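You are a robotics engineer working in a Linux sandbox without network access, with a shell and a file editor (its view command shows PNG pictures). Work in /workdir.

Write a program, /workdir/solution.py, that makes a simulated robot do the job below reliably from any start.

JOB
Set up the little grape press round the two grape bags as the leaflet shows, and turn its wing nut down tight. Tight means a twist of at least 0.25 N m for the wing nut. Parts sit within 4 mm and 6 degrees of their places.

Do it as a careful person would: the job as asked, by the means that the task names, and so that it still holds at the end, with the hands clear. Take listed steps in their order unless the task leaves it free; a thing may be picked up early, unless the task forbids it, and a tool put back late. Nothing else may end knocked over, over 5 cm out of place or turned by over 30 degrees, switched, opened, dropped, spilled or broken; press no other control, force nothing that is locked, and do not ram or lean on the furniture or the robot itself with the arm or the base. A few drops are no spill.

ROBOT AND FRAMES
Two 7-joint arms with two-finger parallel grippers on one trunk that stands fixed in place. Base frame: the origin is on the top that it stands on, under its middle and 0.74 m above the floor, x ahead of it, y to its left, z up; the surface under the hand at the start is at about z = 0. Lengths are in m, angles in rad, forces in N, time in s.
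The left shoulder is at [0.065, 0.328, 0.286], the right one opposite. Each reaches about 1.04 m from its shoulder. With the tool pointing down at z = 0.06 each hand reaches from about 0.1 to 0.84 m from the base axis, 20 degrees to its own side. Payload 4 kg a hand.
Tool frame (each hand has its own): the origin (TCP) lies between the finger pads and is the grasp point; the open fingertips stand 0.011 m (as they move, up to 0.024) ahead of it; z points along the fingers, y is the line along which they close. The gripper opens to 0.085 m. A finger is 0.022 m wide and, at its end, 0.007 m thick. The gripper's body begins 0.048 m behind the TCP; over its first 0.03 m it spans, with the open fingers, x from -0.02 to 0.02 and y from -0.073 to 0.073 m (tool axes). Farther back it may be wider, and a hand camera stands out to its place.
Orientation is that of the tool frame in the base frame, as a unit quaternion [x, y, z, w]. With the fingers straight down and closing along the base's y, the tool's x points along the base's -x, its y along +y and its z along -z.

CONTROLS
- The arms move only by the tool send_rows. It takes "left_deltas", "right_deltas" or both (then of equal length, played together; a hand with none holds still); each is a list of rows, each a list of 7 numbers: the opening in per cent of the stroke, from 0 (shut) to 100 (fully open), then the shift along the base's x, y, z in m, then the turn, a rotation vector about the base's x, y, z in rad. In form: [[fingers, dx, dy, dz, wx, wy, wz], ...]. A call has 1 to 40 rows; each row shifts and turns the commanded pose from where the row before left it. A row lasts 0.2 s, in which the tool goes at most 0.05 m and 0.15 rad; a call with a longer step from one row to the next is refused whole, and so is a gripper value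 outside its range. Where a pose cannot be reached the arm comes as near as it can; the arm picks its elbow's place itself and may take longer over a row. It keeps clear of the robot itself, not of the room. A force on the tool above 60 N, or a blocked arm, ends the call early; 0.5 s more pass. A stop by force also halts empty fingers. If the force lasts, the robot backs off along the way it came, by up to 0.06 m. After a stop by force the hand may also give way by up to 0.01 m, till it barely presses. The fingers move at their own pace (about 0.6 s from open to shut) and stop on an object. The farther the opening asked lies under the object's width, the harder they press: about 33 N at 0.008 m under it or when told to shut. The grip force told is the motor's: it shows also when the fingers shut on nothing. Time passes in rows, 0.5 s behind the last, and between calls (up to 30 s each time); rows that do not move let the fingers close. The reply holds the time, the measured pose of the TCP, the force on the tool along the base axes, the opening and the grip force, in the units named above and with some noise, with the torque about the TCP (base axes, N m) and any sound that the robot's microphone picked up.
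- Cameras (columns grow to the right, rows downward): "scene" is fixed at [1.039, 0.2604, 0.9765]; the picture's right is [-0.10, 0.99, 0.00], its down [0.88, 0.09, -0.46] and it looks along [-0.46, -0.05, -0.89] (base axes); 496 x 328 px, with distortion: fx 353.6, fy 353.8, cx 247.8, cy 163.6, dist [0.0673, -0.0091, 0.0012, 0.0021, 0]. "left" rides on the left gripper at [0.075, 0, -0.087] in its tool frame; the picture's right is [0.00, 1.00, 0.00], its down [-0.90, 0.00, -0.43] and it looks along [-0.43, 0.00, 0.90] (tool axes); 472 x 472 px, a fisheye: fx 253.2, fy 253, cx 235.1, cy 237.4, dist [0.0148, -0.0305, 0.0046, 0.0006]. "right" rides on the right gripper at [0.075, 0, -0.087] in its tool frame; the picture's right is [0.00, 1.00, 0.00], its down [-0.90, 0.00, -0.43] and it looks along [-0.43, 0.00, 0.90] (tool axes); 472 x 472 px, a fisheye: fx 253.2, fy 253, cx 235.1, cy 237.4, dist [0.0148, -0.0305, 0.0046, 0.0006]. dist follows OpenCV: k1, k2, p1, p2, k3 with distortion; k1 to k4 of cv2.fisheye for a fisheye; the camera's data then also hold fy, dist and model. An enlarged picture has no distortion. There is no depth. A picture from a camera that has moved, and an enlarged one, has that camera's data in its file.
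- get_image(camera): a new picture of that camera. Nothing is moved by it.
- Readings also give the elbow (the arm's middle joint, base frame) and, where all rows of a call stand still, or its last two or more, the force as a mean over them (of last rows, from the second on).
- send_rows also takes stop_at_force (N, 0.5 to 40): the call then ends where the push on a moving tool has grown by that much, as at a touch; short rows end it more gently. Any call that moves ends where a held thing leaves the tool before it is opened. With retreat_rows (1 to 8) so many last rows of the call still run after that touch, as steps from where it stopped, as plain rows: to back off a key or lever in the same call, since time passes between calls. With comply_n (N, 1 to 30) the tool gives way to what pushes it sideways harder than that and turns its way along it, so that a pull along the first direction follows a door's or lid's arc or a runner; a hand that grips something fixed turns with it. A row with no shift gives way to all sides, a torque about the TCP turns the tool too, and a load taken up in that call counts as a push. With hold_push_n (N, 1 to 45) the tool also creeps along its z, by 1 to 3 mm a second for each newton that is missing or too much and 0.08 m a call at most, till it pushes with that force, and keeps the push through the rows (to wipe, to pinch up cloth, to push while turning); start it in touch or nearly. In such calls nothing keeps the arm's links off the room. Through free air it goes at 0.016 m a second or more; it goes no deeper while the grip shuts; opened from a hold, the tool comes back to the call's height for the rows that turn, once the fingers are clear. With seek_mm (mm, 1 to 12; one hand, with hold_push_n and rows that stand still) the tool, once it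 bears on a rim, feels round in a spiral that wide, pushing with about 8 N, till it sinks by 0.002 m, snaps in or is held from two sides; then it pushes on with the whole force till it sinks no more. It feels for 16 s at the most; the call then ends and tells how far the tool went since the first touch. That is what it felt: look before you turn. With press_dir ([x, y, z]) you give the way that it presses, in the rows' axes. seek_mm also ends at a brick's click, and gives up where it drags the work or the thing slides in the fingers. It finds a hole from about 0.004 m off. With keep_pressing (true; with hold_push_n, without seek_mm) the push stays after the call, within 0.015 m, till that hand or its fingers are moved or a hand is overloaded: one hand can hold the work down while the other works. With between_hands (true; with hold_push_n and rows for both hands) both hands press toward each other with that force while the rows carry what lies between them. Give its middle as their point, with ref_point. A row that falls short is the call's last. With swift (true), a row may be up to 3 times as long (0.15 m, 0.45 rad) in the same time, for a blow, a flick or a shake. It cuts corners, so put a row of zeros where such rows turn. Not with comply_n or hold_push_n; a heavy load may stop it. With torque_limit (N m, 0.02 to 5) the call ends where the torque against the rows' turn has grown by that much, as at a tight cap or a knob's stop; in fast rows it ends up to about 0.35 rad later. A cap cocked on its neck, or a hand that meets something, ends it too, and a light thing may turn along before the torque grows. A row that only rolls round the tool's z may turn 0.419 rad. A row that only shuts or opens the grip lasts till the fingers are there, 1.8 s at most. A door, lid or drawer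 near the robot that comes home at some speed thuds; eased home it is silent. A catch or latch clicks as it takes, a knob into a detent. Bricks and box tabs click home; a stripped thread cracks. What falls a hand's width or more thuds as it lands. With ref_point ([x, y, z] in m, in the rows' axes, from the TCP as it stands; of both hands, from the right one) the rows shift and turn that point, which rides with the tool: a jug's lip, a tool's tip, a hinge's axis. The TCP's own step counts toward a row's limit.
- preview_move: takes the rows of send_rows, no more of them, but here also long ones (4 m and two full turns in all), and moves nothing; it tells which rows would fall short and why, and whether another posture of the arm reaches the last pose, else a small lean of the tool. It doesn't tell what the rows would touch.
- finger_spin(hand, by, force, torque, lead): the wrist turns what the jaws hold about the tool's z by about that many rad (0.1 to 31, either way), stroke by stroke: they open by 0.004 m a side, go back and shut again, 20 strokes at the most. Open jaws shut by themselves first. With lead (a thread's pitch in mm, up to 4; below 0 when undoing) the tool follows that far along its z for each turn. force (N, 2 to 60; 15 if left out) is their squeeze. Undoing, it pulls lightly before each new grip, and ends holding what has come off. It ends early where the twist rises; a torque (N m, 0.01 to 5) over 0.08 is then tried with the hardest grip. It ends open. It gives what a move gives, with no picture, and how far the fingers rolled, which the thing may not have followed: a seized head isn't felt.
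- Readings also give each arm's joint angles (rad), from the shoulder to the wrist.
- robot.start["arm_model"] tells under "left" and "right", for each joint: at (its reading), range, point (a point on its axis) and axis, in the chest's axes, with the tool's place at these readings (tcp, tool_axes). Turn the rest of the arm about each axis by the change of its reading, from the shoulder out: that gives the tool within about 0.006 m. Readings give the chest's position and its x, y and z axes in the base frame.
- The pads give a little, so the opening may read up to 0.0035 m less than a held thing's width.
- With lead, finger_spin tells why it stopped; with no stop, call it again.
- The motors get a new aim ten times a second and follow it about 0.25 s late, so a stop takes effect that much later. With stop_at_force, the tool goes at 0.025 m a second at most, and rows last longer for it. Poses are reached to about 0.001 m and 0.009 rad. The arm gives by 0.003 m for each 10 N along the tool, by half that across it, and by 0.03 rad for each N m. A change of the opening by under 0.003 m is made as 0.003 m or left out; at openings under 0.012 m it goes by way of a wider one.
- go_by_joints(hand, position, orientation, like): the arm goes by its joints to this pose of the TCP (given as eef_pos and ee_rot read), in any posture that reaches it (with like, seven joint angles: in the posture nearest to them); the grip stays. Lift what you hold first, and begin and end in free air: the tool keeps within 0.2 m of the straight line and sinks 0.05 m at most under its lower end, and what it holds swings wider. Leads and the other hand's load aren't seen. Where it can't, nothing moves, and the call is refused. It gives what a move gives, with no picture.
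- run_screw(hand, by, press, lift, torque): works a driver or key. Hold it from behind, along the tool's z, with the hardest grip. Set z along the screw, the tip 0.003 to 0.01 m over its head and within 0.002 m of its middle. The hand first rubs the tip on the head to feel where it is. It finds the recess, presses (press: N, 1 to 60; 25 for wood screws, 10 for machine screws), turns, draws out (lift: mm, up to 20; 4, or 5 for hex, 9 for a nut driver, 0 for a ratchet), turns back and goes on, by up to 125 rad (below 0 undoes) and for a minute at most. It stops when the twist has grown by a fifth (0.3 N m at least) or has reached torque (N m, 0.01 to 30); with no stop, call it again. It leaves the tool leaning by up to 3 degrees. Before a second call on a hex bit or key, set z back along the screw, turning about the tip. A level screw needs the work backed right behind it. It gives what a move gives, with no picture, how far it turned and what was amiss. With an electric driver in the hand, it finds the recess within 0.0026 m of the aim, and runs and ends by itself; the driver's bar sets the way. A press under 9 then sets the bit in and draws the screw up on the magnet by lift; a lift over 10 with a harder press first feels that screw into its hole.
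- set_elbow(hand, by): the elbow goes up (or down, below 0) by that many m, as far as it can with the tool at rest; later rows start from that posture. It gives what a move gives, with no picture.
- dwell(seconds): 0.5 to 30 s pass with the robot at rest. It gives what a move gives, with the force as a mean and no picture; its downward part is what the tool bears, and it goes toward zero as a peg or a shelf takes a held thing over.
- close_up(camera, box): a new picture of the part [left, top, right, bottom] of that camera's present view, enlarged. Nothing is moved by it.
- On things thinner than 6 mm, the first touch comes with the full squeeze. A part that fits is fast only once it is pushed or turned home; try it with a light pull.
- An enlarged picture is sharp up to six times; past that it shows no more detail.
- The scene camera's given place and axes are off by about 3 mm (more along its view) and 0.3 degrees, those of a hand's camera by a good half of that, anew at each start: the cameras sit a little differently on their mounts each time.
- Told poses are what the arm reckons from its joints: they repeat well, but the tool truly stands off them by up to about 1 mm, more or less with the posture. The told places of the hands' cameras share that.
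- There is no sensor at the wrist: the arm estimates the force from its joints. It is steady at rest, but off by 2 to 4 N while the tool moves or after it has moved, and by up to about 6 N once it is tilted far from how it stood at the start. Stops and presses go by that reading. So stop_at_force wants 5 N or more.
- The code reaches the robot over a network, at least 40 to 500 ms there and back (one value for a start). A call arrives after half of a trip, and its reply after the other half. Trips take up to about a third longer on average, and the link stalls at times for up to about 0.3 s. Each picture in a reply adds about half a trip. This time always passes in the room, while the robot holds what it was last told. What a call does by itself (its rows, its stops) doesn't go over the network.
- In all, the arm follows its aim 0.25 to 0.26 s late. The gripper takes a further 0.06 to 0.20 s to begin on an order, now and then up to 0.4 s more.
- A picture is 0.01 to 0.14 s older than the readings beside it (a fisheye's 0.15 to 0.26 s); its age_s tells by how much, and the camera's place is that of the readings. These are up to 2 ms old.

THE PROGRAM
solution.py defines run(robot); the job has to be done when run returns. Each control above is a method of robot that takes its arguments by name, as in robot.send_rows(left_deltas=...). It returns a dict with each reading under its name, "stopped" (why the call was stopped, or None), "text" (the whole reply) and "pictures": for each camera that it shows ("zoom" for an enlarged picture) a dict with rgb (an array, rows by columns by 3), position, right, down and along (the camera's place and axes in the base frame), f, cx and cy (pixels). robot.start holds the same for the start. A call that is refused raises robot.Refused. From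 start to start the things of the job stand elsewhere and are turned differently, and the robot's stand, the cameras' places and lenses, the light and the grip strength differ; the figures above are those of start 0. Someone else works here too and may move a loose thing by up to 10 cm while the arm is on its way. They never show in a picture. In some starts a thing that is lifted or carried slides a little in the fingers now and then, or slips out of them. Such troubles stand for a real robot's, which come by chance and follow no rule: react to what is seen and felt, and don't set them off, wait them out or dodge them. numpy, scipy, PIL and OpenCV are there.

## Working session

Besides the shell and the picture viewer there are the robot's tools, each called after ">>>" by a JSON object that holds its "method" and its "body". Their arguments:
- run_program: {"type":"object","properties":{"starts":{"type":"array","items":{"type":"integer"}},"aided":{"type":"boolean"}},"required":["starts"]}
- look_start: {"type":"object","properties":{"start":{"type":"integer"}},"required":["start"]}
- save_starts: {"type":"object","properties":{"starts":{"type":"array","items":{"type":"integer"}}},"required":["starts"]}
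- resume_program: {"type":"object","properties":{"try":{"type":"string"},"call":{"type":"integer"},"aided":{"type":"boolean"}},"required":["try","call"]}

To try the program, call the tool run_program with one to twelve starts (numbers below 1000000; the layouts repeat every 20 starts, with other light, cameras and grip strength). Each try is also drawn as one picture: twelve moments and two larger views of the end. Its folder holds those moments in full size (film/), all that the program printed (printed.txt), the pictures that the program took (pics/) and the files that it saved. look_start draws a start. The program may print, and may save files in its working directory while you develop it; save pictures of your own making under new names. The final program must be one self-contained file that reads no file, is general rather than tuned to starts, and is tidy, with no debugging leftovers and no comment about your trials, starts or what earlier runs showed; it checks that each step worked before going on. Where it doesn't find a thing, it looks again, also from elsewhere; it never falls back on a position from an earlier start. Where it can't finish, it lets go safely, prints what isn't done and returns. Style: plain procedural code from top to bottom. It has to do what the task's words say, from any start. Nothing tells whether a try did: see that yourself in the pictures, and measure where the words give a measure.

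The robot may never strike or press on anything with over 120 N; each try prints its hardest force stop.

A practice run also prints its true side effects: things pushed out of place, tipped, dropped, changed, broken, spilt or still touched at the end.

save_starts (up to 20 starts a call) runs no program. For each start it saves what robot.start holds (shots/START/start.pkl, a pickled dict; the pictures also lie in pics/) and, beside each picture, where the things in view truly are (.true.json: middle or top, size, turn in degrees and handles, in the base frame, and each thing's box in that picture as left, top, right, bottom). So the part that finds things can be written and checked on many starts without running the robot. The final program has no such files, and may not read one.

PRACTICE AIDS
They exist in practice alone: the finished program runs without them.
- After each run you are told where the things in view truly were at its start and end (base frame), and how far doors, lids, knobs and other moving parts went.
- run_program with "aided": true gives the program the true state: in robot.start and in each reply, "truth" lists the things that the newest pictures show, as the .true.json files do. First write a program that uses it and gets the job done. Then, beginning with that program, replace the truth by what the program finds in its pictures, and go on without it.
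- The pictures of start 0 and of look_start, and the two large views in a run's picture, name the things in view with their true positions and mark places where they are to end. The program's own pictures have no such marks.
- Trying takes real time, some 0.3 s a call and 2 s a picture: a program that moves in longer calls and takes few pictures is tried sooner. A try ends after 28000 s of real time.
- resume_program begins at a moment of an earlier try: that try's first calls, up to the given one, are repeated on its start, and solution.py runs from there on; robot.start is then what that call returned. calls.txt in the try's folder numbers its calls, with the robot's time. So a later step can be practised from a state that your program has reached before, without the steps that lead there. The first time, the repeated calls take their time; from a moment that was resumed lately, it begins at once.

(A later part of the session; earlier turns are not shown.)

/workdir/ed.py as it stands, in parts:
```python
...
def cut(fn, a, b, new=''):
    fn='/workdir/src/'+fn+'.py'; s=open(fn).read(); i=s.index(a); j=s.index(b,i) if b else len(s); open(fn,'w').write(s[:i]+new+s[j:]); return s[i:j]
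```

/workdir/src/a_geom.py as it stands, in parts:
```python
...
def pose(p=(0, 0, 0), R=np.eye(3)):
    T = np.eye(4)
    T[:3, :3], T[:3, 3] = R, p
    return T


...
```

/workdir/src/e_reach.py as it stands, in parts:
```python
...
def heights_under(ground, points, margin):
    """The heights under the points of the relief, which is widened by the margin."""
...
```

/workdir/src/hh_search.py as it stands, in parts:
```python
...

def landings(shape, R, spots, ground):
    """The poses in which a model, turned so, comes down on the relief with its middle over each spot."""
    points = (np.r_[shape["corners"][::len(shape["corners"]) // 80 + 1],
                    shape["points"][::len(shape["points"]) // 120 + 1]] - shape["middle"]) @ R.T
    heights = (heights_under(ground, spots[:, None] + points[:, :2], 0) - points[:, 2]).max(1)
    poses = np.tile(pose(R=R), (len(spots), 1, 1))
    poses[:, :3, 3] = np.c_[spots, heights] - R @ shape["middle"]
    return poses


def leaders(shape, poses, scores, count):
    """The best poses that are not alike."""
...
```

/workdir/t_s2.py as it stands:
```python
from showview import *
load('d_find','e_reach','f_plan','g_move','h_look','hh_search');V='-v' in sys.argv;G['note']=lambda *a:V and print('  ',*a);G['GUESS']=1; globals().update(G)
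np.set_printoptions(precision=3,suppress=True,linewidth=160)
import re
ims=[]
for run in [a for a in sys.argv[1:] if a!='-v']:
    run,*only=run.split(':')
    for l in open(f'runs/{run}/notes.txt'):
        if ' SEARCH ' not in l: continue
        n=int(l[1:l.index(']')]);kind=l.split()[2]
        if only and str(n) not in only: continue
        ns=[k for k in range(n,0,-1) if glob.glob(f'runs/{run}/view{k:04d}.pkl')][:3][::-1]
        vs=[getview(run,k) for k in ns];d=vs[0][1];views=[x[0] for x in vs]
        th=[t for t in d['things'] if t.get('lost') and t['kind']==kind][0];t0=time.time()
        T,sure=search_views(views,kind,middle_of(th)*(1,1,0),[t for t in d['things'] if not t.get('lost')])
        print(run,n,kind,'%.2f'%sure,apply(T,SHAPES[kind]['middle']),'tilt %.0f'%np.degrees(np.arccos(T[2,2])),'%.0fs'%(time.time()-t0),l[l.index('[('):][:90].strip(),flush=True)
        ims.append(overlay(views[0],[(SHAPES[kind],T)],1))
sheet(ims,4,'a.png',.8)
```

```bash
cd /workdir && cat src/d_find.py src/f_plan.py
```

```text
# ---------------------------------------------------------------- finding things by colour and outline

# log(red / green), log(blue / green) and log(green), each against the table's, and how much they spread
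COLOURS = {"table": ((0, 0, -0.15), (0.06, 0.05, 0.45)), "red": ((0.95, -0.14, -0.6), (0.16, 0.08, 0.6)),
           "purple": ((0.6, 0.08, -0.5), (0.13, 0.06, 0.6)), "wood": ((0.48, -0.39, -0.3), (0.09, 0.09, 0.55)),
           "yellow": ((0.48, -0.9, 0), (0.12, 0.18, 0.55)), "dark": ((0.19, -0.11, -0.8), (0.07, 0.06, 0.35)),
           "pale": ((0.24, -0.19, 0.25), (0.06, 0.07, 0.3))}
CODES = {name: code for code, name in enumerate(COLOURS)}
LOOKS = {"pan": ("red",), "bag": ("purple",), "half": ("wood", "dark"), "staple": ("yellow",), "board": ("wood",),
         "block": ("wood",), "plate": ("dark",), "nut": ("red",), "holder": ("wood", "yellow")}
YAWS = {"pan": range(0, 360, 6), "half": range(0, 360, 10), "board": range(0, 360, 10), "plate": (0,)}
TABLE_LOW, TABLE_CELL, TABLE_SIZE = np.array([-0.35, -0.9]), 0.005, (290, 400)


def colours_at(view, points):
    """The code of the colour that a view shows at each point; -1 outside of the picture."""
    if "shades" not in view:
        rgb = cv2.GaussianBlur(view["rgb"].astype(np.float32), (0, 0), 0.6) + 4
        blue = rgb[(rgb[..., 2] > 1.25 * rgb[..., 0]) & (rgb[..., 1] > 40)]
        red, green, blue = np.moveaxis(np.log(rgb / (np.median(blue, 0) if len(blue) else 100)), 2, 0)
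        view["shades"] = np.dstack([red - green, blue - green, green])
    pixels = project(view, points.reshape(-1, 3))
    shades = sample(view["shades"], pixels)
    misfits = [(((shades - mean) / spread) ** 2).sum(1) for mean, spread in np.float32(list(COLOURS.values()))]
    return np.where(in_picture(view, pixels), np.argmin(misfits, 0), -1).reshape(points.shape[:-1])


def ground_grid(low, cell, size):
    return np.dstack([low + cell * np.moveaxis(np.mgrid[:size[0], :size[1]], 0, 2), np.zeros(size)])


def from_above(view, grid, blockers=()):
    """The colours of a view laid out over the table top; -1 where a known thing hides it."""
    codes, coarse = colours_at(view, grid), grid[1::3, 1::3]
    covered = hidden(coarse.reshape(-1, 3), view["pose"][:3, 3], [*blockers, *view["blockers"]])
    covered = cv2.resize(covered.reshape(coarse.shape[:2]).astype(np.float32), codes.shape[::-1])
    return np.where(covered > 0.2, -1, codes)


def shadow(shape, T, eye, cell):
    """A model's outline as it covers the table from the eye: a mask, and the place of its first cell."""
    def cast(points):
        points = apply(T, points)
        return eye[:2] + (points[:, :2] - eye[:2]) * eye[2] / np.maximum(eye[2] - points[:, 2:], 0.3 * eye[2])

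    pieces = [piece for piece in shape["pieces"] if piece["colour"] not in (None, "pale")]
    corners = cast(np.concatenate([piece["corners"] for piece in pieces]))
    low = corners.min(0) - 6 * cell
    mask = np.zeros((np.ptp(corners, axis=0) / cell).astype(int) + 13, np.uint8)
    for piece in pieces:
        for ring in [piece["corners"]] if piece["solid"] else piece["rings"]:
            cells = np.rint(16 * (cast(ring) - low)[:, ::-1] / cell).astype(np.int32)
            cv2.fillPoly(mask, [cv2.convexHull(cells) if piece["solid"] else cells], 1, shift=4)
    return mask, low


def match_blob(kind, rests, eye, codes, blob, low, cell):
    """Poses in which a part would explain a patch of its colour: score, pose and the cells that it claims."""
    shape, own = SHAPES[kind], np.isin(codes, [CODES[name] for name in LOOKS[kind]])
    cases = [own, codes == CODES["table"], codes == -1, codes == CODES["pale"]]
    inside = np.select(cases, [1, -1, 0, -0.5], -0.2).astype(np.float32)
    around = np.select(cases, [-1, 1, 0, 0], 0.8 if kind == "staple" else 0.4).astype(np.float32)
    spot, found = low + cell * blob.mean(0), []
    for T in (flat(0, 0, 0, np.radians(yaw)) @ rest for rest in rests
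              for yaw in (YAWS.get(kind, range(0, 180, 10)) if rest[2, 2] > 0.99 else range(0, 360, 10))):
        middle = apply(T, shape["middle"] * (1, 1, 0.5 if kind == "pan" else 1))
        shrink = 1 - middle[2] / eye[2]
        T = shifted(T, np.r_[eye[:2] + (spot - eye[:2]) * shrink - middle[:2], 0])
        mask, corner = shadow(shape, T, eye, cell)
        if not 0.12 < len(blob) / mask.sum() < 25:
            continue
        core = cv2.erode(mask, np.ones((2, 2), np.uint8)) if mask.sum() > 60 else mask
        band = cv2.dilate(mask, np.ones((7, 7), np.uint8)) - mask
        slack = np.maximum(np.ptp(blob, axis=0) - mask.shape, 0) // 2 + np.array(mask.shape) // 4 + 3
        a = np.maximum(np.rint((corner - low) / cell).astype(int) - slack, 0)
        window = tuple(slice(i, i + n) for i, n in zip(a, mask.shape + 2 * slack))
        if (np.array(inside[window].shape) < mask.shape).any():
            continue
        scores = sum(cv2.matchTemplate(signs[window], np.float32(weights / weights.sum() / 2), cv2.TM_CCORR)
                     for signs, weights in ((inside, core), (around, band)))
        at = a + np.unravel_index(scores.argmax(), scores.shape)
        cells = tuple((np.argwhere(mask) + at).T)
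        found.append((scores.max(), kind, shifted(T, np.r_[(low + cell * at - corner) * shrink, 0]),
                      tuple(index[own[cells]] for index in cells)))
    return found


def find_things(view, wanted, centre, size, cell, blockers=()):
    """What a view shows, out to size from the centre, of the wanted kinds (each with the ways that it may rest)."""
    low, count = np.asarray(centre)[:2] - size, int(2 * size / cell)
    codes, guesses = from_above(view, ground_grid(low, cell, (count, count)), blockers), []
    near_table = cv2.dilate((codes == CODES["table"]).astype(np.uint8), np.ones((int(0.06 / cell),) * 2, np.uint8))
    for kind, rests in wanted.items():
        patches = cv2.morphologyEx((codes == CODES[LOOKS[kind][0]]).astype(np.uint8), cv2.MORPH_OPEN, np.ones((2, 2)))
        patches = cv2.morphologyEx(patches, cv2.MORPH_CLOSE, np.ones((5, 5) if kind == "half" else (2, 2)))
        _, labels, stats, _ = cv2.connectedComponentsWithStats(patches)
        least_area = 0.02 * SHAPES[kind]["radius"] ** 2 + 1e-4
        for label in np.flatnonzero(stats[1:, cv2.CC_STAT_AREA] * cell ** 2 > least_area):
            blob = np.argwhere(labels == label + 1)
            if near_table[tuple(blob.T)].mean() > (0.3 if kind == "pan" else 0.6):
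                guesses += match_blob(kind, rests, view["pose"][:3, 3], codes, blob, low, cell)
    claimed, found = np.zeros((2, *codes.shape), bool), []
    for score, kind, T, cells in sorted(guesses, key=lambda guess: -guess[0]):
        taken = claimed[int(kind == "staple")]
        if score > 0.4 and len(cells[0]) and taken[cells].mean() < 0.25:
            taken[cells] = True
            found.append({"kind": kind, "pose": T, "score": float(score)})
    return found


def table_seen(view):
    """The cells of the table map in which a view shows bare table."""
    return from_above(view, ground_grid(TABLE_LOW, TABLE_CELL, TABLE_SIZE)) == CODES["table"]


def on_table(table, points):
    cells = np.clip(np.rint((points[..., :2] - TABLE_LOW) / TABLE_CELL).astype(int), 0, np.array(TABLE_SIZE) - 1)
    return table[cells[..., 0], cells[..., 1]]


def table_top(bare):
    """The whole of the table, from the cells that were seen bare."""
    patches = cv2.morphologyEx(np.uint8(bare), cv2.MORPH_OPEN, np.ones((5, 5)))
    _, labels, stats, _ = cv2.connectedComponentsWithStats(patches)
    cells = np.argwhere((labels > 0) & (stats[labels, cv2.CC_STAT_AREA] > 500))[:, ::-1]
    top = np.zeros(TABLE_SIZE, np.uint8)
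    if len(cells):
        cv2.fillPoly(top, [cv2.convexHull(np.int32(cells))], 1)
    return cv2.erode(top, np.ones((7, 7), np.uint8)) > 0


def find_leaflet(views, table):
    """The leaflet: a pale sheet with rows of drawings that rises from a straight line on the table."""
    def placed(guesses, points):
        c, s = np.cos(guesses[:, 2:]), np.sin(guesses[:, 2:])
        return np.dstack([guesses[:, :1] + c * points[:, 0] - s * points[:, 1],
                          guesses[:, 1:2] + s * points[:, 0] + c * points[:, 1], 0 * c + points[:, 2]])

    def on_foot(guesses):
        front, back = (placed(guesses, np.c_[np.linspace(-0.19, 0.19, 7), np.full(7, y), np.zeros(7)])
                       for y in (-0.115, -0.08))
        return on_table(table, front).mean(1) - on_table(table, back).mean(1)

    def rated(guesses):
        total = on_foot(guesses)
        for view in views:
            paper, ink = (colours_at(view, placed(guesses, points)) for points in (blanks, drawings))
            total += 0.5 * ((paper == CODES["pale"]).mean(1) - (paper == CODES["table"]).mean(1)
                            + np.isin(ink, (CODES["red"], CODES["wood"])).mean(1)
                            - np.isin(ink, (CODES["pale"], CODES["table"])).mean(1))
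        return total

    drawings = np.array([piece["middle"] for piece in SHAPES["leaflet"]["pieces"] if piece["colour"] == "print"])
    blanks = apply(LEAFLET_FACE, [(x, y, 0) for x in (-0.2, -0.103, 0, 0.1, 0.2) for y in (0.015, 0.11, 0.2, 0.295)])
    guesses = np.mgrid[-0.15:0.9:0.015, -0.7:0.9:0.015, 0:2 * np.pi:np.pi / 30].reshape(3, -1).T
    guesses = guesses[np.argsort(-on_foot(guesses))[:8000]]
    for step in (0.007, 0.003):
        best = guesses[np.argsort(-rated(guesses))[:12]]
        guesses = (best[:, None] + np.mgrid[-2:3, -2:3, -2:3].reshape(3, -1).T * (step, step, 4 * step)).reshape(-1, 3)
    scores = rated(guesses)
    x, y, yaw = guesses[scores.argmax()]
    return {"kind": "leaflet", "pose": flat(x, y, 0, yaw), "score": scores.max()}


# ---------------------------------------------------------------- where the parts go, and how to hold them

STEPS = (("bag", [flat(0, y, FLOOR) for y in (0.03, -0.03)]),
         ("half", [flat(0, 0, FLOOR, yaw) for yaw in (0, np.pi)]),
         ("staple", [flat(x, 0, FLOOR + EYE[2] - PIN_LENGTH) for x in (EYE[0], -EYE[0])]),
         ("board", [flat(0, 0, FLOOR + 0.05, yaw) for yaw in (0, np.pi)]),
         ("block", [flat(x, 0, FLOOR + 0.08, np.pi / 2) for x in (0.029, -0.029)]),
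         ("block", [flat(0, y, FLOOR + 0.102) for y in (0.029, -0.029)]),
         ("plate", [flat(0, 0, FLOOR + 0.124)]),
         ("nut", [flat(0, 0, THREAD_START)]))
LIKE_TURNS = {"bag": 2, "half": 1, "staple": 2, "board": 1, "block": 2, "plate": 18, "nut": 18}
# the turns by which a part that has fallen may have come to lie
TOPPLED = {"staple": [(0, np.pi / 2, 0), (np.pi / 2, 0, 0)], "bag": [(np.pi / 2, 0, 0)],
           "half": [(np.pi / 2, 0, 0), (-np.pi / 2, 0, 0)]}
RELEASE = 0.006


def expect(trouble):
    if trouble:
        raise RuntimeError(trouble)


def succeeds(world, tries, action, *arguments):
    """Tries an action so many times. Returns whether it went well."""
    for _ in range(tries):
        try:
            action(world, *arguments)
            return True
        except (RuntimeError, ValueError, LookupError, cv2.error, world["robot"].Refused) as trouble:
            print("Trouble:", trouble)
            note("TROUBLE", str(trouble)[:200], "" if isinstance(trouble, RuntimeError) else "CRASH " + __import__("traceback").format_exc(), world["busy"] and tool(world, world["busy"])[:3, 3])
    return False


def the_pan(world):
    pans = [thing for thing in world["things"] if thing["kind"] == "pan"]
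    expect(not pans and "the pan is not found")
    return pans[0]


def middle_of(thing):
    return apply(thing["pose"], SHAPES[thing["kind"]]["middle"])


def distance(thing, other):
    return np.linalg.norm(middle_of(thing) - middle_of(other))


def pinches(kind, upright):
    """Where a part can be pinched: middle, bearing of the closing line, width and cost."""
    if kind == "half":
        slats = np.pi / 2 + 0.1537 * np.arange(-9, 10, 2)
        rim = [((0.0702 * np.cos(a), 0.0702 * np.sin(a), 0.092), a, 0.0105, 3 * abs(a - np.pi / 2)) for a in slats]
        ends = [((0.0691 * np.cos(a), 0.0691 * np.sin(a), z), a, 0.0082, 2)
                for a in slats[[0, -1]] for z in (0.038, 0.046)]
        return rim[2:-2] if upright else rim + ends
    if kind == "plate":
        return [((0, 0, 0.016), a, 0.036, 0) for a in np.radians(np.arange(0, 180, 15))]
    if kind == "staple":
        across = [((x, 0, z), np.pi / 2, 0.034, cost)
                  for x, z, cost in ((0, 0.047, 0), (0.006, 0.038, 6), (-0.006, 0.038, 6))]
        return across + ([] if upright else [((0, y, 0.053), 0, 0.0098, 4) for y in (0.008, -0.008)])
    y, z, width, offsets = {"bag": (0, 0.029, 0.0416, (0, 0.012, 0.019, 0.025)), "nut": (0, 0.016, 0.034, (0,)),
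                            "board": (0.029, 0.021, 0.02, (0, 0.012, 0.016, 0.02, 0.024)),
                            "block": (0, 0.011, 0.022, (0, 0.012, 0.018, 0.023, 0.028))}[kind]
    return [((x, y, z), np.pi / 2, width, (x / 0.025) ** 2) for x in {*offsets, *np.negative(offsets)}]


@functools.lru_cache(maxsize=None)
def grips_of(kind, upright):
    """Tool poses in the part's frame, with their widths and costs."""
    grips = []
    for (middle, bearing, width, cost), flip, tilt, depth in itertools.product(
            pinches(kind, upright), (0, np.pi), np.radians(np.arange(-150, 151, 6)), (0.01, 0.007, 0.004, 0.001)):
        R = turn((0, 0, bearing + flip + np.pi / 2)) @ turn((0, tilt, 0)) @ DOWN
        tcp = middle + (depth - linkage(width)[1]) * R[:, 2]
        grips.append((pose(tcp, R), width, cost + (0.01 - depth) ** 2 / 0.007 ** 2))
    return tuple(map(np.array, zip(*grips)))


def is_upright(thing):
    return bool(thing["pose"][2, 2] > 0.7)


def alike(kind, T):
    """All poses in which the part fills the same place."""
    return [T @ flat(0, 0, 0, 2 * np.pi * k / LIKE_TURNS[kind]) for k in range(LIKE_TURNS[kind])]


def effort(world, hand, poses, most_lean=1.05):
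    """A cost for tool poses: for strain, for lean, and for being like one at which the hand has failed."""
    stances = stances_of(hand, poses)
    lean, load = np.hypot(stances[:, 3], stances[:, 4]), strain(stances)
    failures = sum((np.linalg.norm(poses[:, :3, 3] - T[:3, 3], axis=1) < 0.05)
                   & (np.einsum("nij,ij->n", poses[:, :3, :3], T[:3, :3]) > 2.85) for T in world["failures"][hand])
    return np.where((load <= 1) & (lean <= most_lean), 3 * load ** 2 + 2 * lean ** 2 + 3 * failures, np.inf)


def fingers_at(T, held_width, width):
    """Points of the gripper opened to a width, its tips as far forward as they are on the held thing."""
    return apply(T, skin(gripper(width)) + (linkage(held_width)[1] - linkage(width)[1]) * UP)


def arm_has_room(hand, poses, ground, posts):
    """Whether the arm and the wrist clear everything, and the hand's body the robot's own posts."""
    body = skin(gripper(STROKE))
    arm = np.concatenate([riding(poses, body[body[:, 2] < -0.17]), arm_points(hand, stances_of(hand, poses))], 1)
    palm = riding(poses, body[body[:, 2] < -0.06])
    return min(headroom(ground, arm, 0.024).min(), headroom(posts, palm, 0.024).min()) > 0.015


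def plan_move(world, thing, targets, most_lean=1.05, skew=0.0):
    """The best hand, grip and target, out of (pose, cost) pairs, to carry a thing there; None if there is none.

    With a skew the hand takes the thing leaning across its closing line, and the thing rolls square in the grip."""
    grips, widths, costs = grips_of(thing["kind"], is_upright(thing))
    others = [t for t in world["things"] if t is not thing]
    takes = grips @ twisted(np.eye(4), np.array([0, 0, 0, skew, 0, 0]), 0.015 * UP)
    picks = thing["pose"] @ takes
    whole, posts = whole_relief(others), whole_relief([])
    with_it, without = (relief(some, thing["pose"][:3, 3], 0.3, 0.001) for some in (others + [thing], others))
    there = relief(others, targets[0][0][:3, 3], 0.3, 0.001)

    @functools.lru_cache(maxsize=None)
    def at_pick(i):
        shut = tightness(without, fingers_at(picks[i], widths[i], widths[i]))
        return min((max(shut, tightness(with_it, fingers_at(picks[i], widths[i], opening))), opening)
                   for opening in widths[i] + np.array([0.02, 0.012, 0.03, 0.007]))

    @functools.lru_cache(maxsize=None)
    def at_target(k, i):
        T = targets[k][0] @ grips[i]
        return tightness(there, np.concatenate([fingers_at(T, widths[i], widths[i] + more) for more in (0, RELEASE)]))

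    options, best = [], None
    for hand in HANDS:
        so_far = costs + effort(world, hand, picks) + 20 * abs(skew)
        some = np.flatnonzero(np.isfinite(so_far))
        for k, (target, price) in enumerate(targets if len(some) else ()):
            total = so_far[some] + price + effort(world, hand, target @ grips[some], most_lean)
            options += [(c, hand, k, i) for c, i in zip(total, some) if np.isfinite(c)]
    for cost, hand, k, i in sorted(options):
        limit = best["cost"] if best else np.inf
        if cost >= limit:
            break
        if cost + at_pick(i)[0] < limit and cost + at_pick(i)[0] + at_target(k, i) < limit and arm_has_room(
                hand, np.array([picks[i], targets[k][0] @ grips[i]]), whole, posts):
            best = {"cost": cost + at_pick(i)[0] + at_target(k, i), "hand": hand, "thing": thing, "take": takes[i],
                    "grip": grips[i], "width": widths[i], "opening": at_pick(i)[1], "choice": k}
    return best


def cheapest(plans):
    return min(filter(None, plans), key=lambda plan: plan["cost"], default=None)


def free_spots(world, thing):
    """Places on the table with room for a part and for the fingers round it, the handiest first."""
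    ground = whole_relief([t for t in world["things"] if t is not thing])
    grid = ground_grid(ground["low"], ground["cell"], ground[0].shape)
    bare = cv2.morphologyEx(on_table(world["bare"], grid).astype(np.uint8), cv2.MORPH_CLOSE, np.ones((5, 5)))
    room = cv2.distanceTransform(bare * (ground[0] == 0), cv2.DIST_L2, 5) * ground["cell"]
    room -= SHAPES[thing["kind"]]["radius"]
    awkward = np.min([np.abs(np.linalg.norm(grid[..., :2] - at[:2], axis=2) - 0.45) for at in SHOULDERS.values()], 0)
    awkward += 4 * np.maximum(0.28 - from_posts(grid), 0)
    far = np.linalg.norm(grid - the_pan(world)["pose"][:3, 3], axis=2)
    merit, spots = np.where(room > 0.01, np.minimum(room, 0.05) - awkward / 5 - far / 20, -np.inf), []
    while len(spots) < 4 and np.isfinite(merit.max()):
        spots.append(grid[np.unravel_index(merit.argmax(), merit.shape)])
        merit[np.linalg.norm(grid - spots[-1], axis=2) < 0.1] = -np.inf
    return spots


def toppled(kind):
    """The poses in which a part lies on the table when it is not upright, but for their place and bearing."""
    lying = [pose(R=turn(vec)) for vec in TOPPLED.get(kind, ())]
    return [shifted(T, -apply(T, SHAPES[kind]["corners"])[:, 2].min() * UP) for T in lying]


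def rests_at(kind, spot):
    """Poses in which a part is put down with its middle over a spot, turned every way; a staple has to lie."""
    rests = [T for rest in toppled(kind) for T in alike(kind, rest)] if kind == "staple" else [np.eye(4)]
    return [flat(*spot, yaw) @ shifted(rest, -apply(rest, SHAPES[kind]["middle"]) * (1, 1, 0))
            for rest in rests for yaw in np.radians(np.arange(0, 360, 30))]


def plan_stop(world, thing, stops):
    """The best move of a thing to one of the stops on the table, which are (pose, cost) pairs."""
    for skews in ((0,), (0.17, -0.17), (0.3, -0.3)) if stops else ():
        plan = cheapest(plan_move(world, thing, stops, skew=skew) for skew in skews)
        if plan:
            return dict(plan, stop=stops[plan["choice"]][0])
    return None


def plan_removal(world, things):
    """The move of the first of the things that can be taken to a free spot, well away from where it is."""
    for thing in things:
        spots = sorted(free_spots(world, thing), key=lambda spot: np.linalg.norm(spot - middle_of(thing)) < 0.15)
        for spot in spots[:2]:
            plan = plan_stop(world, thing, [(T, 0) for T in rests_at(thing["kind"], spot)])
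            if plan:
                return plan
    return None


def plan_part(world, loose, targets):
    """The next move that brings one of the loose parts of a kind to a target.

    It goes there at once, or by way of the table, or a neighbour that is in the fingers' way goes first."""
    kind = loose[0]["kind"]
    most_lean = 0.01 if kind == "nut" else 1.05
    ready = [thing for thing in loose if is_upright(thing) or kind == "staple"]
    plan = cheapest(plan_move(world, thing, targets, most_lean) for thing in ready)
    for thing in loose:
        rest = dict(world, things=[t for t in world["things"] if t is not thing])
        for spot in () if plan else free_spots(world, thing):
            onward = [(T, plan_move(rest, dict(thing, pose=T), targets, most_lean)) for T in rests_at(kind, spot)]
            plan = plan_stop(world, thing, [(T, move["cost"]) for T, move in onward if move])
            if plan:
                break
    near = [t for t in world["things"] if t["kind"] in LIKE_TURNS and t["kind"] != "staple" and "step" not in t
            and 0 < distance(t, loose[0]) < 0.07 + SHAPES[kind]["radius"] + SHAPES[t["kind"]]["radius"] / 2]
    return plan or plan_removal(world, sorted(near, key=lambda t: distance(t, loose[0])))
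```

```bash
cd /workdir && grep -n "staple" runs/028_start109/notes.txt | cut -c1-260 | head -70; cat showview.py
```

```text
21:[36] [('bag', [0.585, 0.271], 32), ('bag', [0.321, -0.022], 170), ('plate', [0.081, -0.109], 0), ('pan', [0.426, 0.139], 45), ('board', [0.237, -0.159], 36), ('block', [0.438, -0.087], 135), ('block', [0.358, -0.164], 52), ('block', [0.698, 0.395], 56), ('h
75:[121] plan staple left 0.7 [0.581, 0.046, 0.004] 0.054 [-0.499, 0.593, 0.094, 0.0, 0.0, -0.308] False
77:[123] locate staple [((0.91), 142, (2.5)), ((0.89), 142, (2.5))]
78:[125] locate staple [((0.99), 146, (0.5)), ((0.98), 146, (0.5))]
84:[137] SEARCH staple 0.67 [0.578, 0.047, 0.058] 8 [([0.522, -0.016, 0.033], 135.0, 0), ([0.581, 0.045, 0.033], 135.0, 5)]
85:[137] [('plate', [0.081, -0.109], 0), ('pan', [0.425, 0.14], 45), ('board', [0.237, -0.159], 36), ('block', [0.438, -0.087], 135), ('block', [0.358, -0.164], 52), ('block', [0.698, 0.395], 56), ('holder', [0.552, 0.016], 45), ('board', [0.782, 0.273], 45), 
86:[137] plan staple left 0.7 [0.521, -0.012, 0.004] 0.054 [-0.639, 0.574, 0.094, 0.0, 0.0, -0.069] False
88:[139] locate staple [((0.97), 142, (4.0)), ((0.97), 142, (4.0))]
89:[141] locate staple [((0.91), 146, (0.2)), ((0.92), 146, (0.1))]
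91:[146] load staple 0.98 0 1 [-0.466, 1.403] [-0.348, 0.591, -0.231] [0.059, -1.551, 0.383] w 0.034
93:[149] load staple 0.99 0 1 [-0.134, 1.653] [-0.074, -0.823, -0.022] [-0.063, 0.178, -0.209] w 0.034
98:[156] check staple 0.99 0 [0.032, 0.357, -0.88] [0.046, 0.117, 0.425]
99:[156] plan staple left 0.8 [0.581, 0.05, 0.031] 0.064 [-0.578, 0.583, 0.117, 0.135, 0.011, -0.211] False
101:[158] locate staple [((0.68), 194, (1.2))]
102:[160] locate staple [((0.35), 216, (1.0))]
103:[160] TROUBLE the staple is not where it was  [0.575, 0.043, 0.131]
107:[168] SEARCH staple 0.65 [0.578, 0.044, 0.043] 14 [([0.478, 0.209, 0.128], 46.0, 0), ([0.581, 0.045, 0.033], 135.0, 5)]
108:[168] [('plate', [0.081, -0.109], 0), ('pan', [0.426, 0.139], 45), ('board', [0.237, -0.159], 36), ('block', [0.438, -0.087], 135), ('block', [0.358, -0.164], 52), ('block', [0.698, 0.395], 56), ('holder', [0.552, 0.016], 45), ('board', [0.782, 0.273], 45)
109:[168] plan staple left 0.9 [0.575, 0.037, 0.016] 0.064 [-0.344, 0.553, 0.09, -0.221, -0.196, -0.392] False
111:[170] locate staple [((0.63), 148, (4.6))]
112:[172] locate staple [((0.61), 157, (0.9))]
115:[178] locate staple [((0.81), 142, (2.0))]
116:[178] plan staple right 1.0 [0.571, 0.043, 0.015] 0.064 [0.716, 0.694, 0.096, -0.189, -0.137, -1.447] False
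119:[181] locate staple [((0.52), 145, (1.6))]
120:[181] TROUBLE the staple is not where it was  [0.576, 0.055, 0.17]
125:[190] SEARCH staple 0.65 [0.577, 0.046, 0.059] 174 [([0.478, 0.209, 0.128], 46.0, 0), ([0.58, 0.045, 0.032], 135.0, 7)]
126:[190] [('plate', [0.081, -0.109], 0), ('pan', [0.426, 0.139], 45), ('board', [0.237, -0.159], 36), ('block', [0.438, -0.087], 135), ('block', [0.358, -0.164], 52), ('block', [0.698, 0.395], 56), ('holder', [0.552, 0.016], 45), ('board', [0.782, 0.273], 45)
127:[190] plan staple right 21.8 [0.575, 0.048, 0.086] 0.054 [0.306, 0.714, 0.009, -0.026, -0.735, 2.09] True
130:[194] locate staple [((0.77), 107, (1.0))]
131:[196] locate staple [((0.52), 204, (1.4))]
132:[196] TROUBLE the staple is not where it was  [0.593, 0.032, 0.101]
138:[207] SEARCH staple 0.67 [0.578, 0.047, 0.057] 5 [([0.478, 0.209, 0.128], 46.0, 0), ([0.58, 0.045, 0.032], 135.0, 7)]
148:[226] [('pan', [0.426, 0.139], 45), ('staple', [0.578, 0.047], -45), ('leaflet', [0.401, 0.575], 52), ('plate', [0.081, -0.11], 0), ('board', [0.238, -0.159], 36), ('block', [0.438, -0.088], 135), ('block', [0.358, -0.165], 52), ('block', [0.698, 0.395], 5
149:[226] plan staple right 0.8 [0.58, 0.049, 0.03] 0.054 [0.625, 0.607, 0.118, -0.095, 0.007, 1.731] False
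151:[228] locate staple [((0.68), 194, (2.5))]
152:[230] locate staple [((0.3), 216, (1.6))]
153:[230] TROUBLE the staple is not where it was  [0.574, 0.045, 0.13]
158:[240] SEARCH staple 0.67 [0.577, 0.047, 0.059] 174 [([0.478, 0.209, 0.128], 46.0, 0), ([0.58, 0.045, 0.032], 135.0, 7)]
159:[240] [('pan', [0.426, 0.139], 45), ('staple', [0.577, 0.047], -44), ('leaflet', [0.401, 0.575], 52), ('plate', [0.081, -0.11], 0), ('board', [0.238, -0.159], 36), ('block', [0.438, -0.088], 135), ('block', [0.358, -0.165], 52), ('block', [0.698, 0.395], 5
160:[240] plan staple right 25.1 [0.575, 0.049, 0.086] 0.054 [0.309, 0.717, 0.009, -0.002, -0.735, 2.069] True
163:[244] locate staple [((0.81), 108, (0.5))]
164:[246] locate staple [((0.58), 189, (1.2))]
165:[246] TROUBLE the staple is not where it was  [0.593, 0.032, 0.1]
170:[257] SEARCH staple 0.65 [0.577, 0.047, 0.058] 5 [([0.478, 0.209, 0.128], 46.0, 0), ([0.58, 0.045, 0.032], 135.0, 7)]
171:[257] [('pan', [0.426, 0.139], 45), ('staple', [0.577, 0.047], -45), ('leaflet', [0.401, 0.575], 52), ('plate', [0.081, -0.11], 0), ('board', [0.238, -0.159], 36), ('block', [0.438, -0.088], 135), ('block', [0.358, -0.165], 52), ('block', [0.698, 0.395], 5
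172:[257] plan staple right 1.3 [0.579, 0.048, 0.03] 0.064 [0.845, 0.606, 0.086, 0.087, -0.429, -1.643] False
175:[260] locate staple [((0.54), 96, (0.3))]
176:[260] TROUBLE the staple is not where it was  [0.571, 0.05, 0.182]
181:[270] SEARCH staple 0.68 [0.577, 0.047, 0.059] 174 [([0.478, 0.209, 0.128], 46.0, 0), ([0.58, 0.045, 0.032], 135.0, 7)]
191:[288] [('pan', [0.426, 0.139], 45), ('staple', [0.577, 0.047], -44), ('leaflet', [0.401, 0.575], 52), ('plate', [0.08, -0.109], 0), ('board', [0.238, -0.159], 36), ('block', [0.358, -0.164], 52), ('block', [0.438, -0.088], 135), ('block', [0.698, 0.395], 5
192:[288] plan staple right 25.2 [0.575, 0.049, 0.086] 0.054 [0.311, 0.715, 0.011, -0.006, 0.726, -1.088] True
194:[290] locate staple [((0.61), 280, (1.7))]
195:[292] locate staple [((0.63), 280, (1.0))]
197:[297] load staple 0.81 0 30 [3.031, -4.127] [5.856, 0.398, -2.54] [0.352, -14.874, -0.11] w 0.034
199:[300] load staple 0.57 0 30 [4.7, -11.734] [11.524, -0.501, -7.917] [0.137, -24.598, -0.016] w 0.034
200:[304] plan staple right 12.1 [0.228, 0.059, 0.005] 0.054 [1.318, 0.671, -0.028, -0.0, 0.733, 0.253] False
202:[306] locate staple [((0.45), 258, (3.0))]
203:[306] TROUBLE the staple is not where it was  [0.228, 0.112, 0.117]
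207:[314] SEARCH staple 0.9 [0.231, 0.125, 0.006] 89 [([0.478, 0.209, 0.128], 46.0, 0), ([0.231, 0.124, 0.005], -97.0, 90)]
208:[314] [('pan', [0.426, 0.139], 45), ('staple', [0.231, 0.125], -105), ('leaflet', [0.401, 0.575], 52), ('plate', [0.08, -0.109], 0), ('board', [0.238, -0.159], 36), ('block', [0.358, -0.164], 52), ('block', [0.438, -0.088], 135), ('block', [0.698, 0.395], 
209:[314] plan staple left 11.3 [0.234, 0.153, 0.005] 0.054 [-1.246, 0.457, -0.026, -0.002, 0.723, -0.438] False
212:[318] locate staple [((0.99), 258, (1.6))]
213:[320] locate staple [((1.0), 222, (0.8))]
215:[325] load staple 1.0 0 1 [-0.728, -1.017] [-0.467, -0.009, -0.404] [-0.432, -0.379, -0.049] w 0.034
217:[329] load staple 1.0 0 1 [-1.145, 0.302] [-0.96, 0.118, -0.687] [-0.356, 0.713, -0.369] w 0.034
221:[335] load staple 0.99 0 1 [-0.401, 1.054] [-0.415, 0.316, -0.288] [0.242, -3.042, 0.079] w 0.034
226:[342] check staple 1.0 0 [1.102, 0.251, 0.035] [0.06, -0.229, 0.508]
from dev import *
load('a_geom','b_shapes','c_fit'); globals().update(G)
def getview(run,n):
    d=pickle.load(open(f'runs/{run}/view{n:04d}.pkl','rb'));v=d['view'];v['rgb']=cv2.imread(f'runs/{run}/view{n:04d}.png')[...,::-1].copy()
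    v['blockers']=[(gripper(d['width']),d['tool'],.0015)] if d['tool'] is not None else []
    return v,d
if __name__=='__main__':
    run=sys.argv[1];ims=[]
    for n in sys.argv[2:]:
        raw=n.endswith('r');v,d=getview(run,int(n.rstrip('r')))
        items=[(SHAPES[t['kind']],t['pose']) for t in d['things'] if t['kind']!='leaflet']
        im=cv2.resize(v['rgb'],None,fx=1.4,fy=1.4,interpolation=cv2.INTER_CUBIC)
        for k,(m,T) in enumerate([] if raw else items):
            i=seen_edges(v,m,T,[(a,b,0) for j,(a,b) in enumerate(items) if j!=k])
            for p in (project(v,apply(T,m['points'][i])) if len(i) else []): cv2.circle(im,tuple(int(((c+.5)*1.4-.5)*16) for c in p),13,[(0,255,0),(255,255,0),(0,255,255)][k%3],-1,cv2.LINE_AA,4)
        cv2.putText(im,n,(5,20),0,.7,(255,255,255),2);ims.append(im)
    sheet(ims,min(3,len(ims)),'a.png')
```

```bash
cd /workdir && cp -r src bak/src_h && python - <<'E'
from ed import *
cut('src/hh_search.py','def landings(','    poses = np.tile(pose(R=R), (len(spots), 1, 1))','''def landings(shape, R, spots, ground):
    """The poses in which a model, turned so, comes down on the relief with its middle over each spot.

    Its holes may go over the spindle, and its pins, where they stand upright, into holes."""
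    bears = np.array([not p.get("hole") and (p["colour"] != "pale" or R[2, 2] < 0.97) for p in shape["pieces"]])
    corners = np.concatenate([piece["corners"] for piece in itertools.compress(shape["pieces"], bears)])
    edges = shape["points"][bears[shape["owner"]]]
    points = (np.r_[corners[::len(corners) // 80 + 1], edges[::len(edges) // 120 + 1]] - shape["middle"]) @ R.T
    heights = (heights_under(ground, spots[:, None] + points[:, :2], 0) - points[:, 2]).max(1)
    heights = np.maximum(heights, ((shape["middle"] - shape["corners"]) @ R[2]).max())
''')
E
sed -n '/^def landings/,/^def leaders/p' src/hh_search.py; cat ed.py; sed -n '/^def relief/,/^def headroom/p' src/e_reach.py
```

```text
def landings(shape, R, spots, ground):
    """The poses in which a model, turned so, comes down on the relief with its middle over each spot."""
    points = (np.r_[shape["corners"][::len(shape["corners"]) // 80 + 1],
                    shape["points"][::len(shape["points"]) // 120 + 1]] - shape["middle"]) @ R.T
    heights = (heights_under(ground, spots[:, None] + points[:, :2], 0) - points[:, 2]).max(1)
    poses = np.tile(pose(R=R), (len(spots), 1, 1))
    poses[:, :3, 3] = np.c_[spots, heights] - R @ shape["middle"]
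    return poses


def leaders(shape, poses, scores, count):
def sub(fn, a, b):
    fn='/workdir/src/'+fn+'.py'; s=open(fn).read(); assert s.count(a)==1, (fn,s.count(a),a); open(fn,'w').write(s.replace(a,b))
def cut(fn, a, b, new=''):
    fn='/workdir/src/'+fn+'.py'; s=open(fn).read(); i=s.index(a); j=s.index(b,i) if b else len(s); open(fn,'w').write(s[:i]+new+s[j:]); return s[i:j]
def relief(things, centre, size, cell):
    """A map of the heights of things and of the robot's stand, out to size from the centre."""
    low, count = np.asarray(centre)[:2] - size, int(2 * size / cell)
    heights = np.zeros((count, count), np.float32)
    for shape, T in [(SHAPES[t["kind"]], t["pose"]) for t in things] + [(SHAPES["robot"], np.eye(4))]:
        points = apply(T, shape["points"])
        cells = np.rint((points[:, :2] - low) / cell).astype(int)
        inside = ((cells >= 0) & (cells < count)).all(1)
        np.maximum.at(heights, tuple(cells[inside].T), points[inside, 2])
        for piece in (p for p in shape["pieces"] if p["solid"]):
            cells = (apply(T, piece["corners"])[:, :2] - low) / cell
            a, b = (np.clip(np.ceil(c), 0, count).astype(int) for c in (cells.min(0), cells.max(0)))
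            grid = low + cell * np.moveaxis(np.mgrid[a[0]:b[0], a[1]:b[1]], 0, 2)
            normals = piece["normals"] @ T[:3, :3].T
            slope = np.where(np.abs(normals[:, 2]) < 1e-6, 1e-6, normals[:, 2])
            level = (piece["offsets"] + normals @ T[:3, 3] - grid @ normals[:, :2].T) / slope
            top, bottom = level[..., slope > 0].min(2), level[..., slope < 0].max(2)
            patch = heights[a[0]:b[0], a[1]:b[1]]
            np.maximum(patch, np.where(top >= bottom, top, 0), out=patch)
    return {"low": low, "cell": cell, 0: heights}


def heights_under(ground, points, margin):
    """The heights under the points of the relief, which is widened by the margin."""
    if margin not in ground:
        radius = margin / ground["cell"]
        x, y = np.mgrid[-int(radius):int(radius) + 1, -int(radius):int(radius) + 1]
        ground[margin] = cv2.dilate(ground[0], (np.hypot(x, y) <= radius).astype(np.uint8))
    cells = np.clip(np.rint((points[..., :2] - ground["low"]) / ground["cell"]).astype(int), 0, len(ground[0]) - 1)
    return ground[margin][cells[..., 0], cells[..., 1]]


def headroom(ground, points, margin):Traceback (most recent call last):
  File "<stdin>", line 2, in <module>
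  File "/workdir/ed.py", line 4, in cut
    fn='/workdir/src/'+fn+'.py'; s=open(fn).read(); i=s.index(a); j=s.index(b,i) if b else len(s); open(fn,'w').write(s[:i]+new+s[j:]); return s[i:j]
                                   ~~~~^^^^
FileNotFoundError: [Errno 2] No such file or directory: '/workdir/src/src/hh_search.py.py'
```

```bash
cd /workdir && python - <<'E'
from ed import *
cut('hh_search','def landings(','    poses = np.tile(pose(R=R), (len(spots), 1, 1))','''def landings(shape, R, spots, ground):
    """The poses in which a model, turned so, comes down on the relief with its middle over each spot.

    Its holes may go over the spindle, and its pins, where they stand upright, into holes."""
    bears = np.array([not p.get("hole") and (p["colour"] != "pale" or R[2, 2] < 0.97) for p in shape["pieces"]])
    corners = np.concatenate([piece["corners"] for piece in itertools.compress(shape["pieces"], bears)])
    edges = shape["points"][bears[shape["owner"]]]
    points = (np.r_[corners[::len(corners) // 80 + 1], edges[::len(edges) // 120 + 1]] - shape["middle"]) @ R.T
    heights = (heights_under(ground, spots[:, None] + points[:, :2], 0) - points[:, 2]).max(1)
    heights = np.maximum(heights, ((shape["middle"] - shape["corners"]) @ R[2]).max())
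''')
E
time python t_s2.py 028_start109; grep -l SEARCH runs/02[0-8]*/notes.txt | tr '\n' ' '; nproc
```

```text
028_start109 137 staple 0.82 [0.58  0.045 0.032] tilt 5 6s [([0.522, -0.016, 0.033], 135.0, 0), ([0.581, 0.045, 0.033], 135.0, 5)]
028_start109 168 staple 0.79 [0.58  0.045 0.032] tilt 5 64s [([0.478, 0.209, 0.128], 46.0, 0), ([0.581, 0.045, 0.033], 135.0, 5)]
028_start109 190 staple 0.80 [0.577 0.043 0.032] tilt 9 6s [([0.478, 0.209, 0.128], 46.0, 0), ([0.58, 0.045, 0.032], 135.0, 7)]
028_start109 207 staple 0.82 [0.58  0.045 0.03 ] tilt 6 6s [([0.478, 0.209, 0.128], 46.0, 0), ([0.58, 0.045, 0.032], 135.0, 7)]
028_start109 240 staple 0.83 [0.58  0.045 0.032] tilt 6 6s [([0.478, 0.209, 0.128], 46.0, 0), ([0.58, 0.045, 0.032], 135.0, 7)]
028_start109 257 staple 0.83 [0.579 0.044 0.032] tilt 7 6s [([0.478, 0.209, 0.128], 46.0, 0), ([0.58, 0.045, 0.032], 135.0, 7)]
028_start109 270 staple 0.83 [0.579 0.045 0.032] tilt 7 5s [([0.478, 0.209, 0.128], 46.0, 0), ([0.58, 0.045, 0.032], 135.0, 7)]
028_start109 314 staple 0.90 [0.231 0.125 0.006] tilt 89 5s [([0.478, 0.209, 0.128], 46.0, 0), ([0.231, 0.124, 0.005], -97.0, 90)]
028_start109 476 plate 0.81 [0.167 0.081 0.013] tilt 1 3s [([0.167, 0.08, 0.013], 119.0, 0)]
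028_start109 495 plate 0.73 [ 0.251 -0.006  0.014] tilt 0 12s [([0.252, -0.005, 0.013], 152.0, 0)]
runs/021_start12/notes.txt runs/022_start13/notes.txt runs/022_start4/notes.txt runs/022_start9/notes.txt runs/023_start46/notes.txt runs/023_start49/notes.txt runs/023_start54/notes.txt runs/023_start57/notes.txt runs/024_start58/notes.txt runs/024_start60/notes.txt runs/024_start61/notes.txt runs/025_start62/notes.txt runs/025_start63/notes.txt runs/025_start64/notes.txt runs/026_start65/notes.txt runs/026_start70/notes.txt runs/026_start75/notes.txt runs/028_start104/notes.txt runs/028_start109/notes.txt 2
real	1m59.843s
user	2m5.450s
sys	0m6.281s
```

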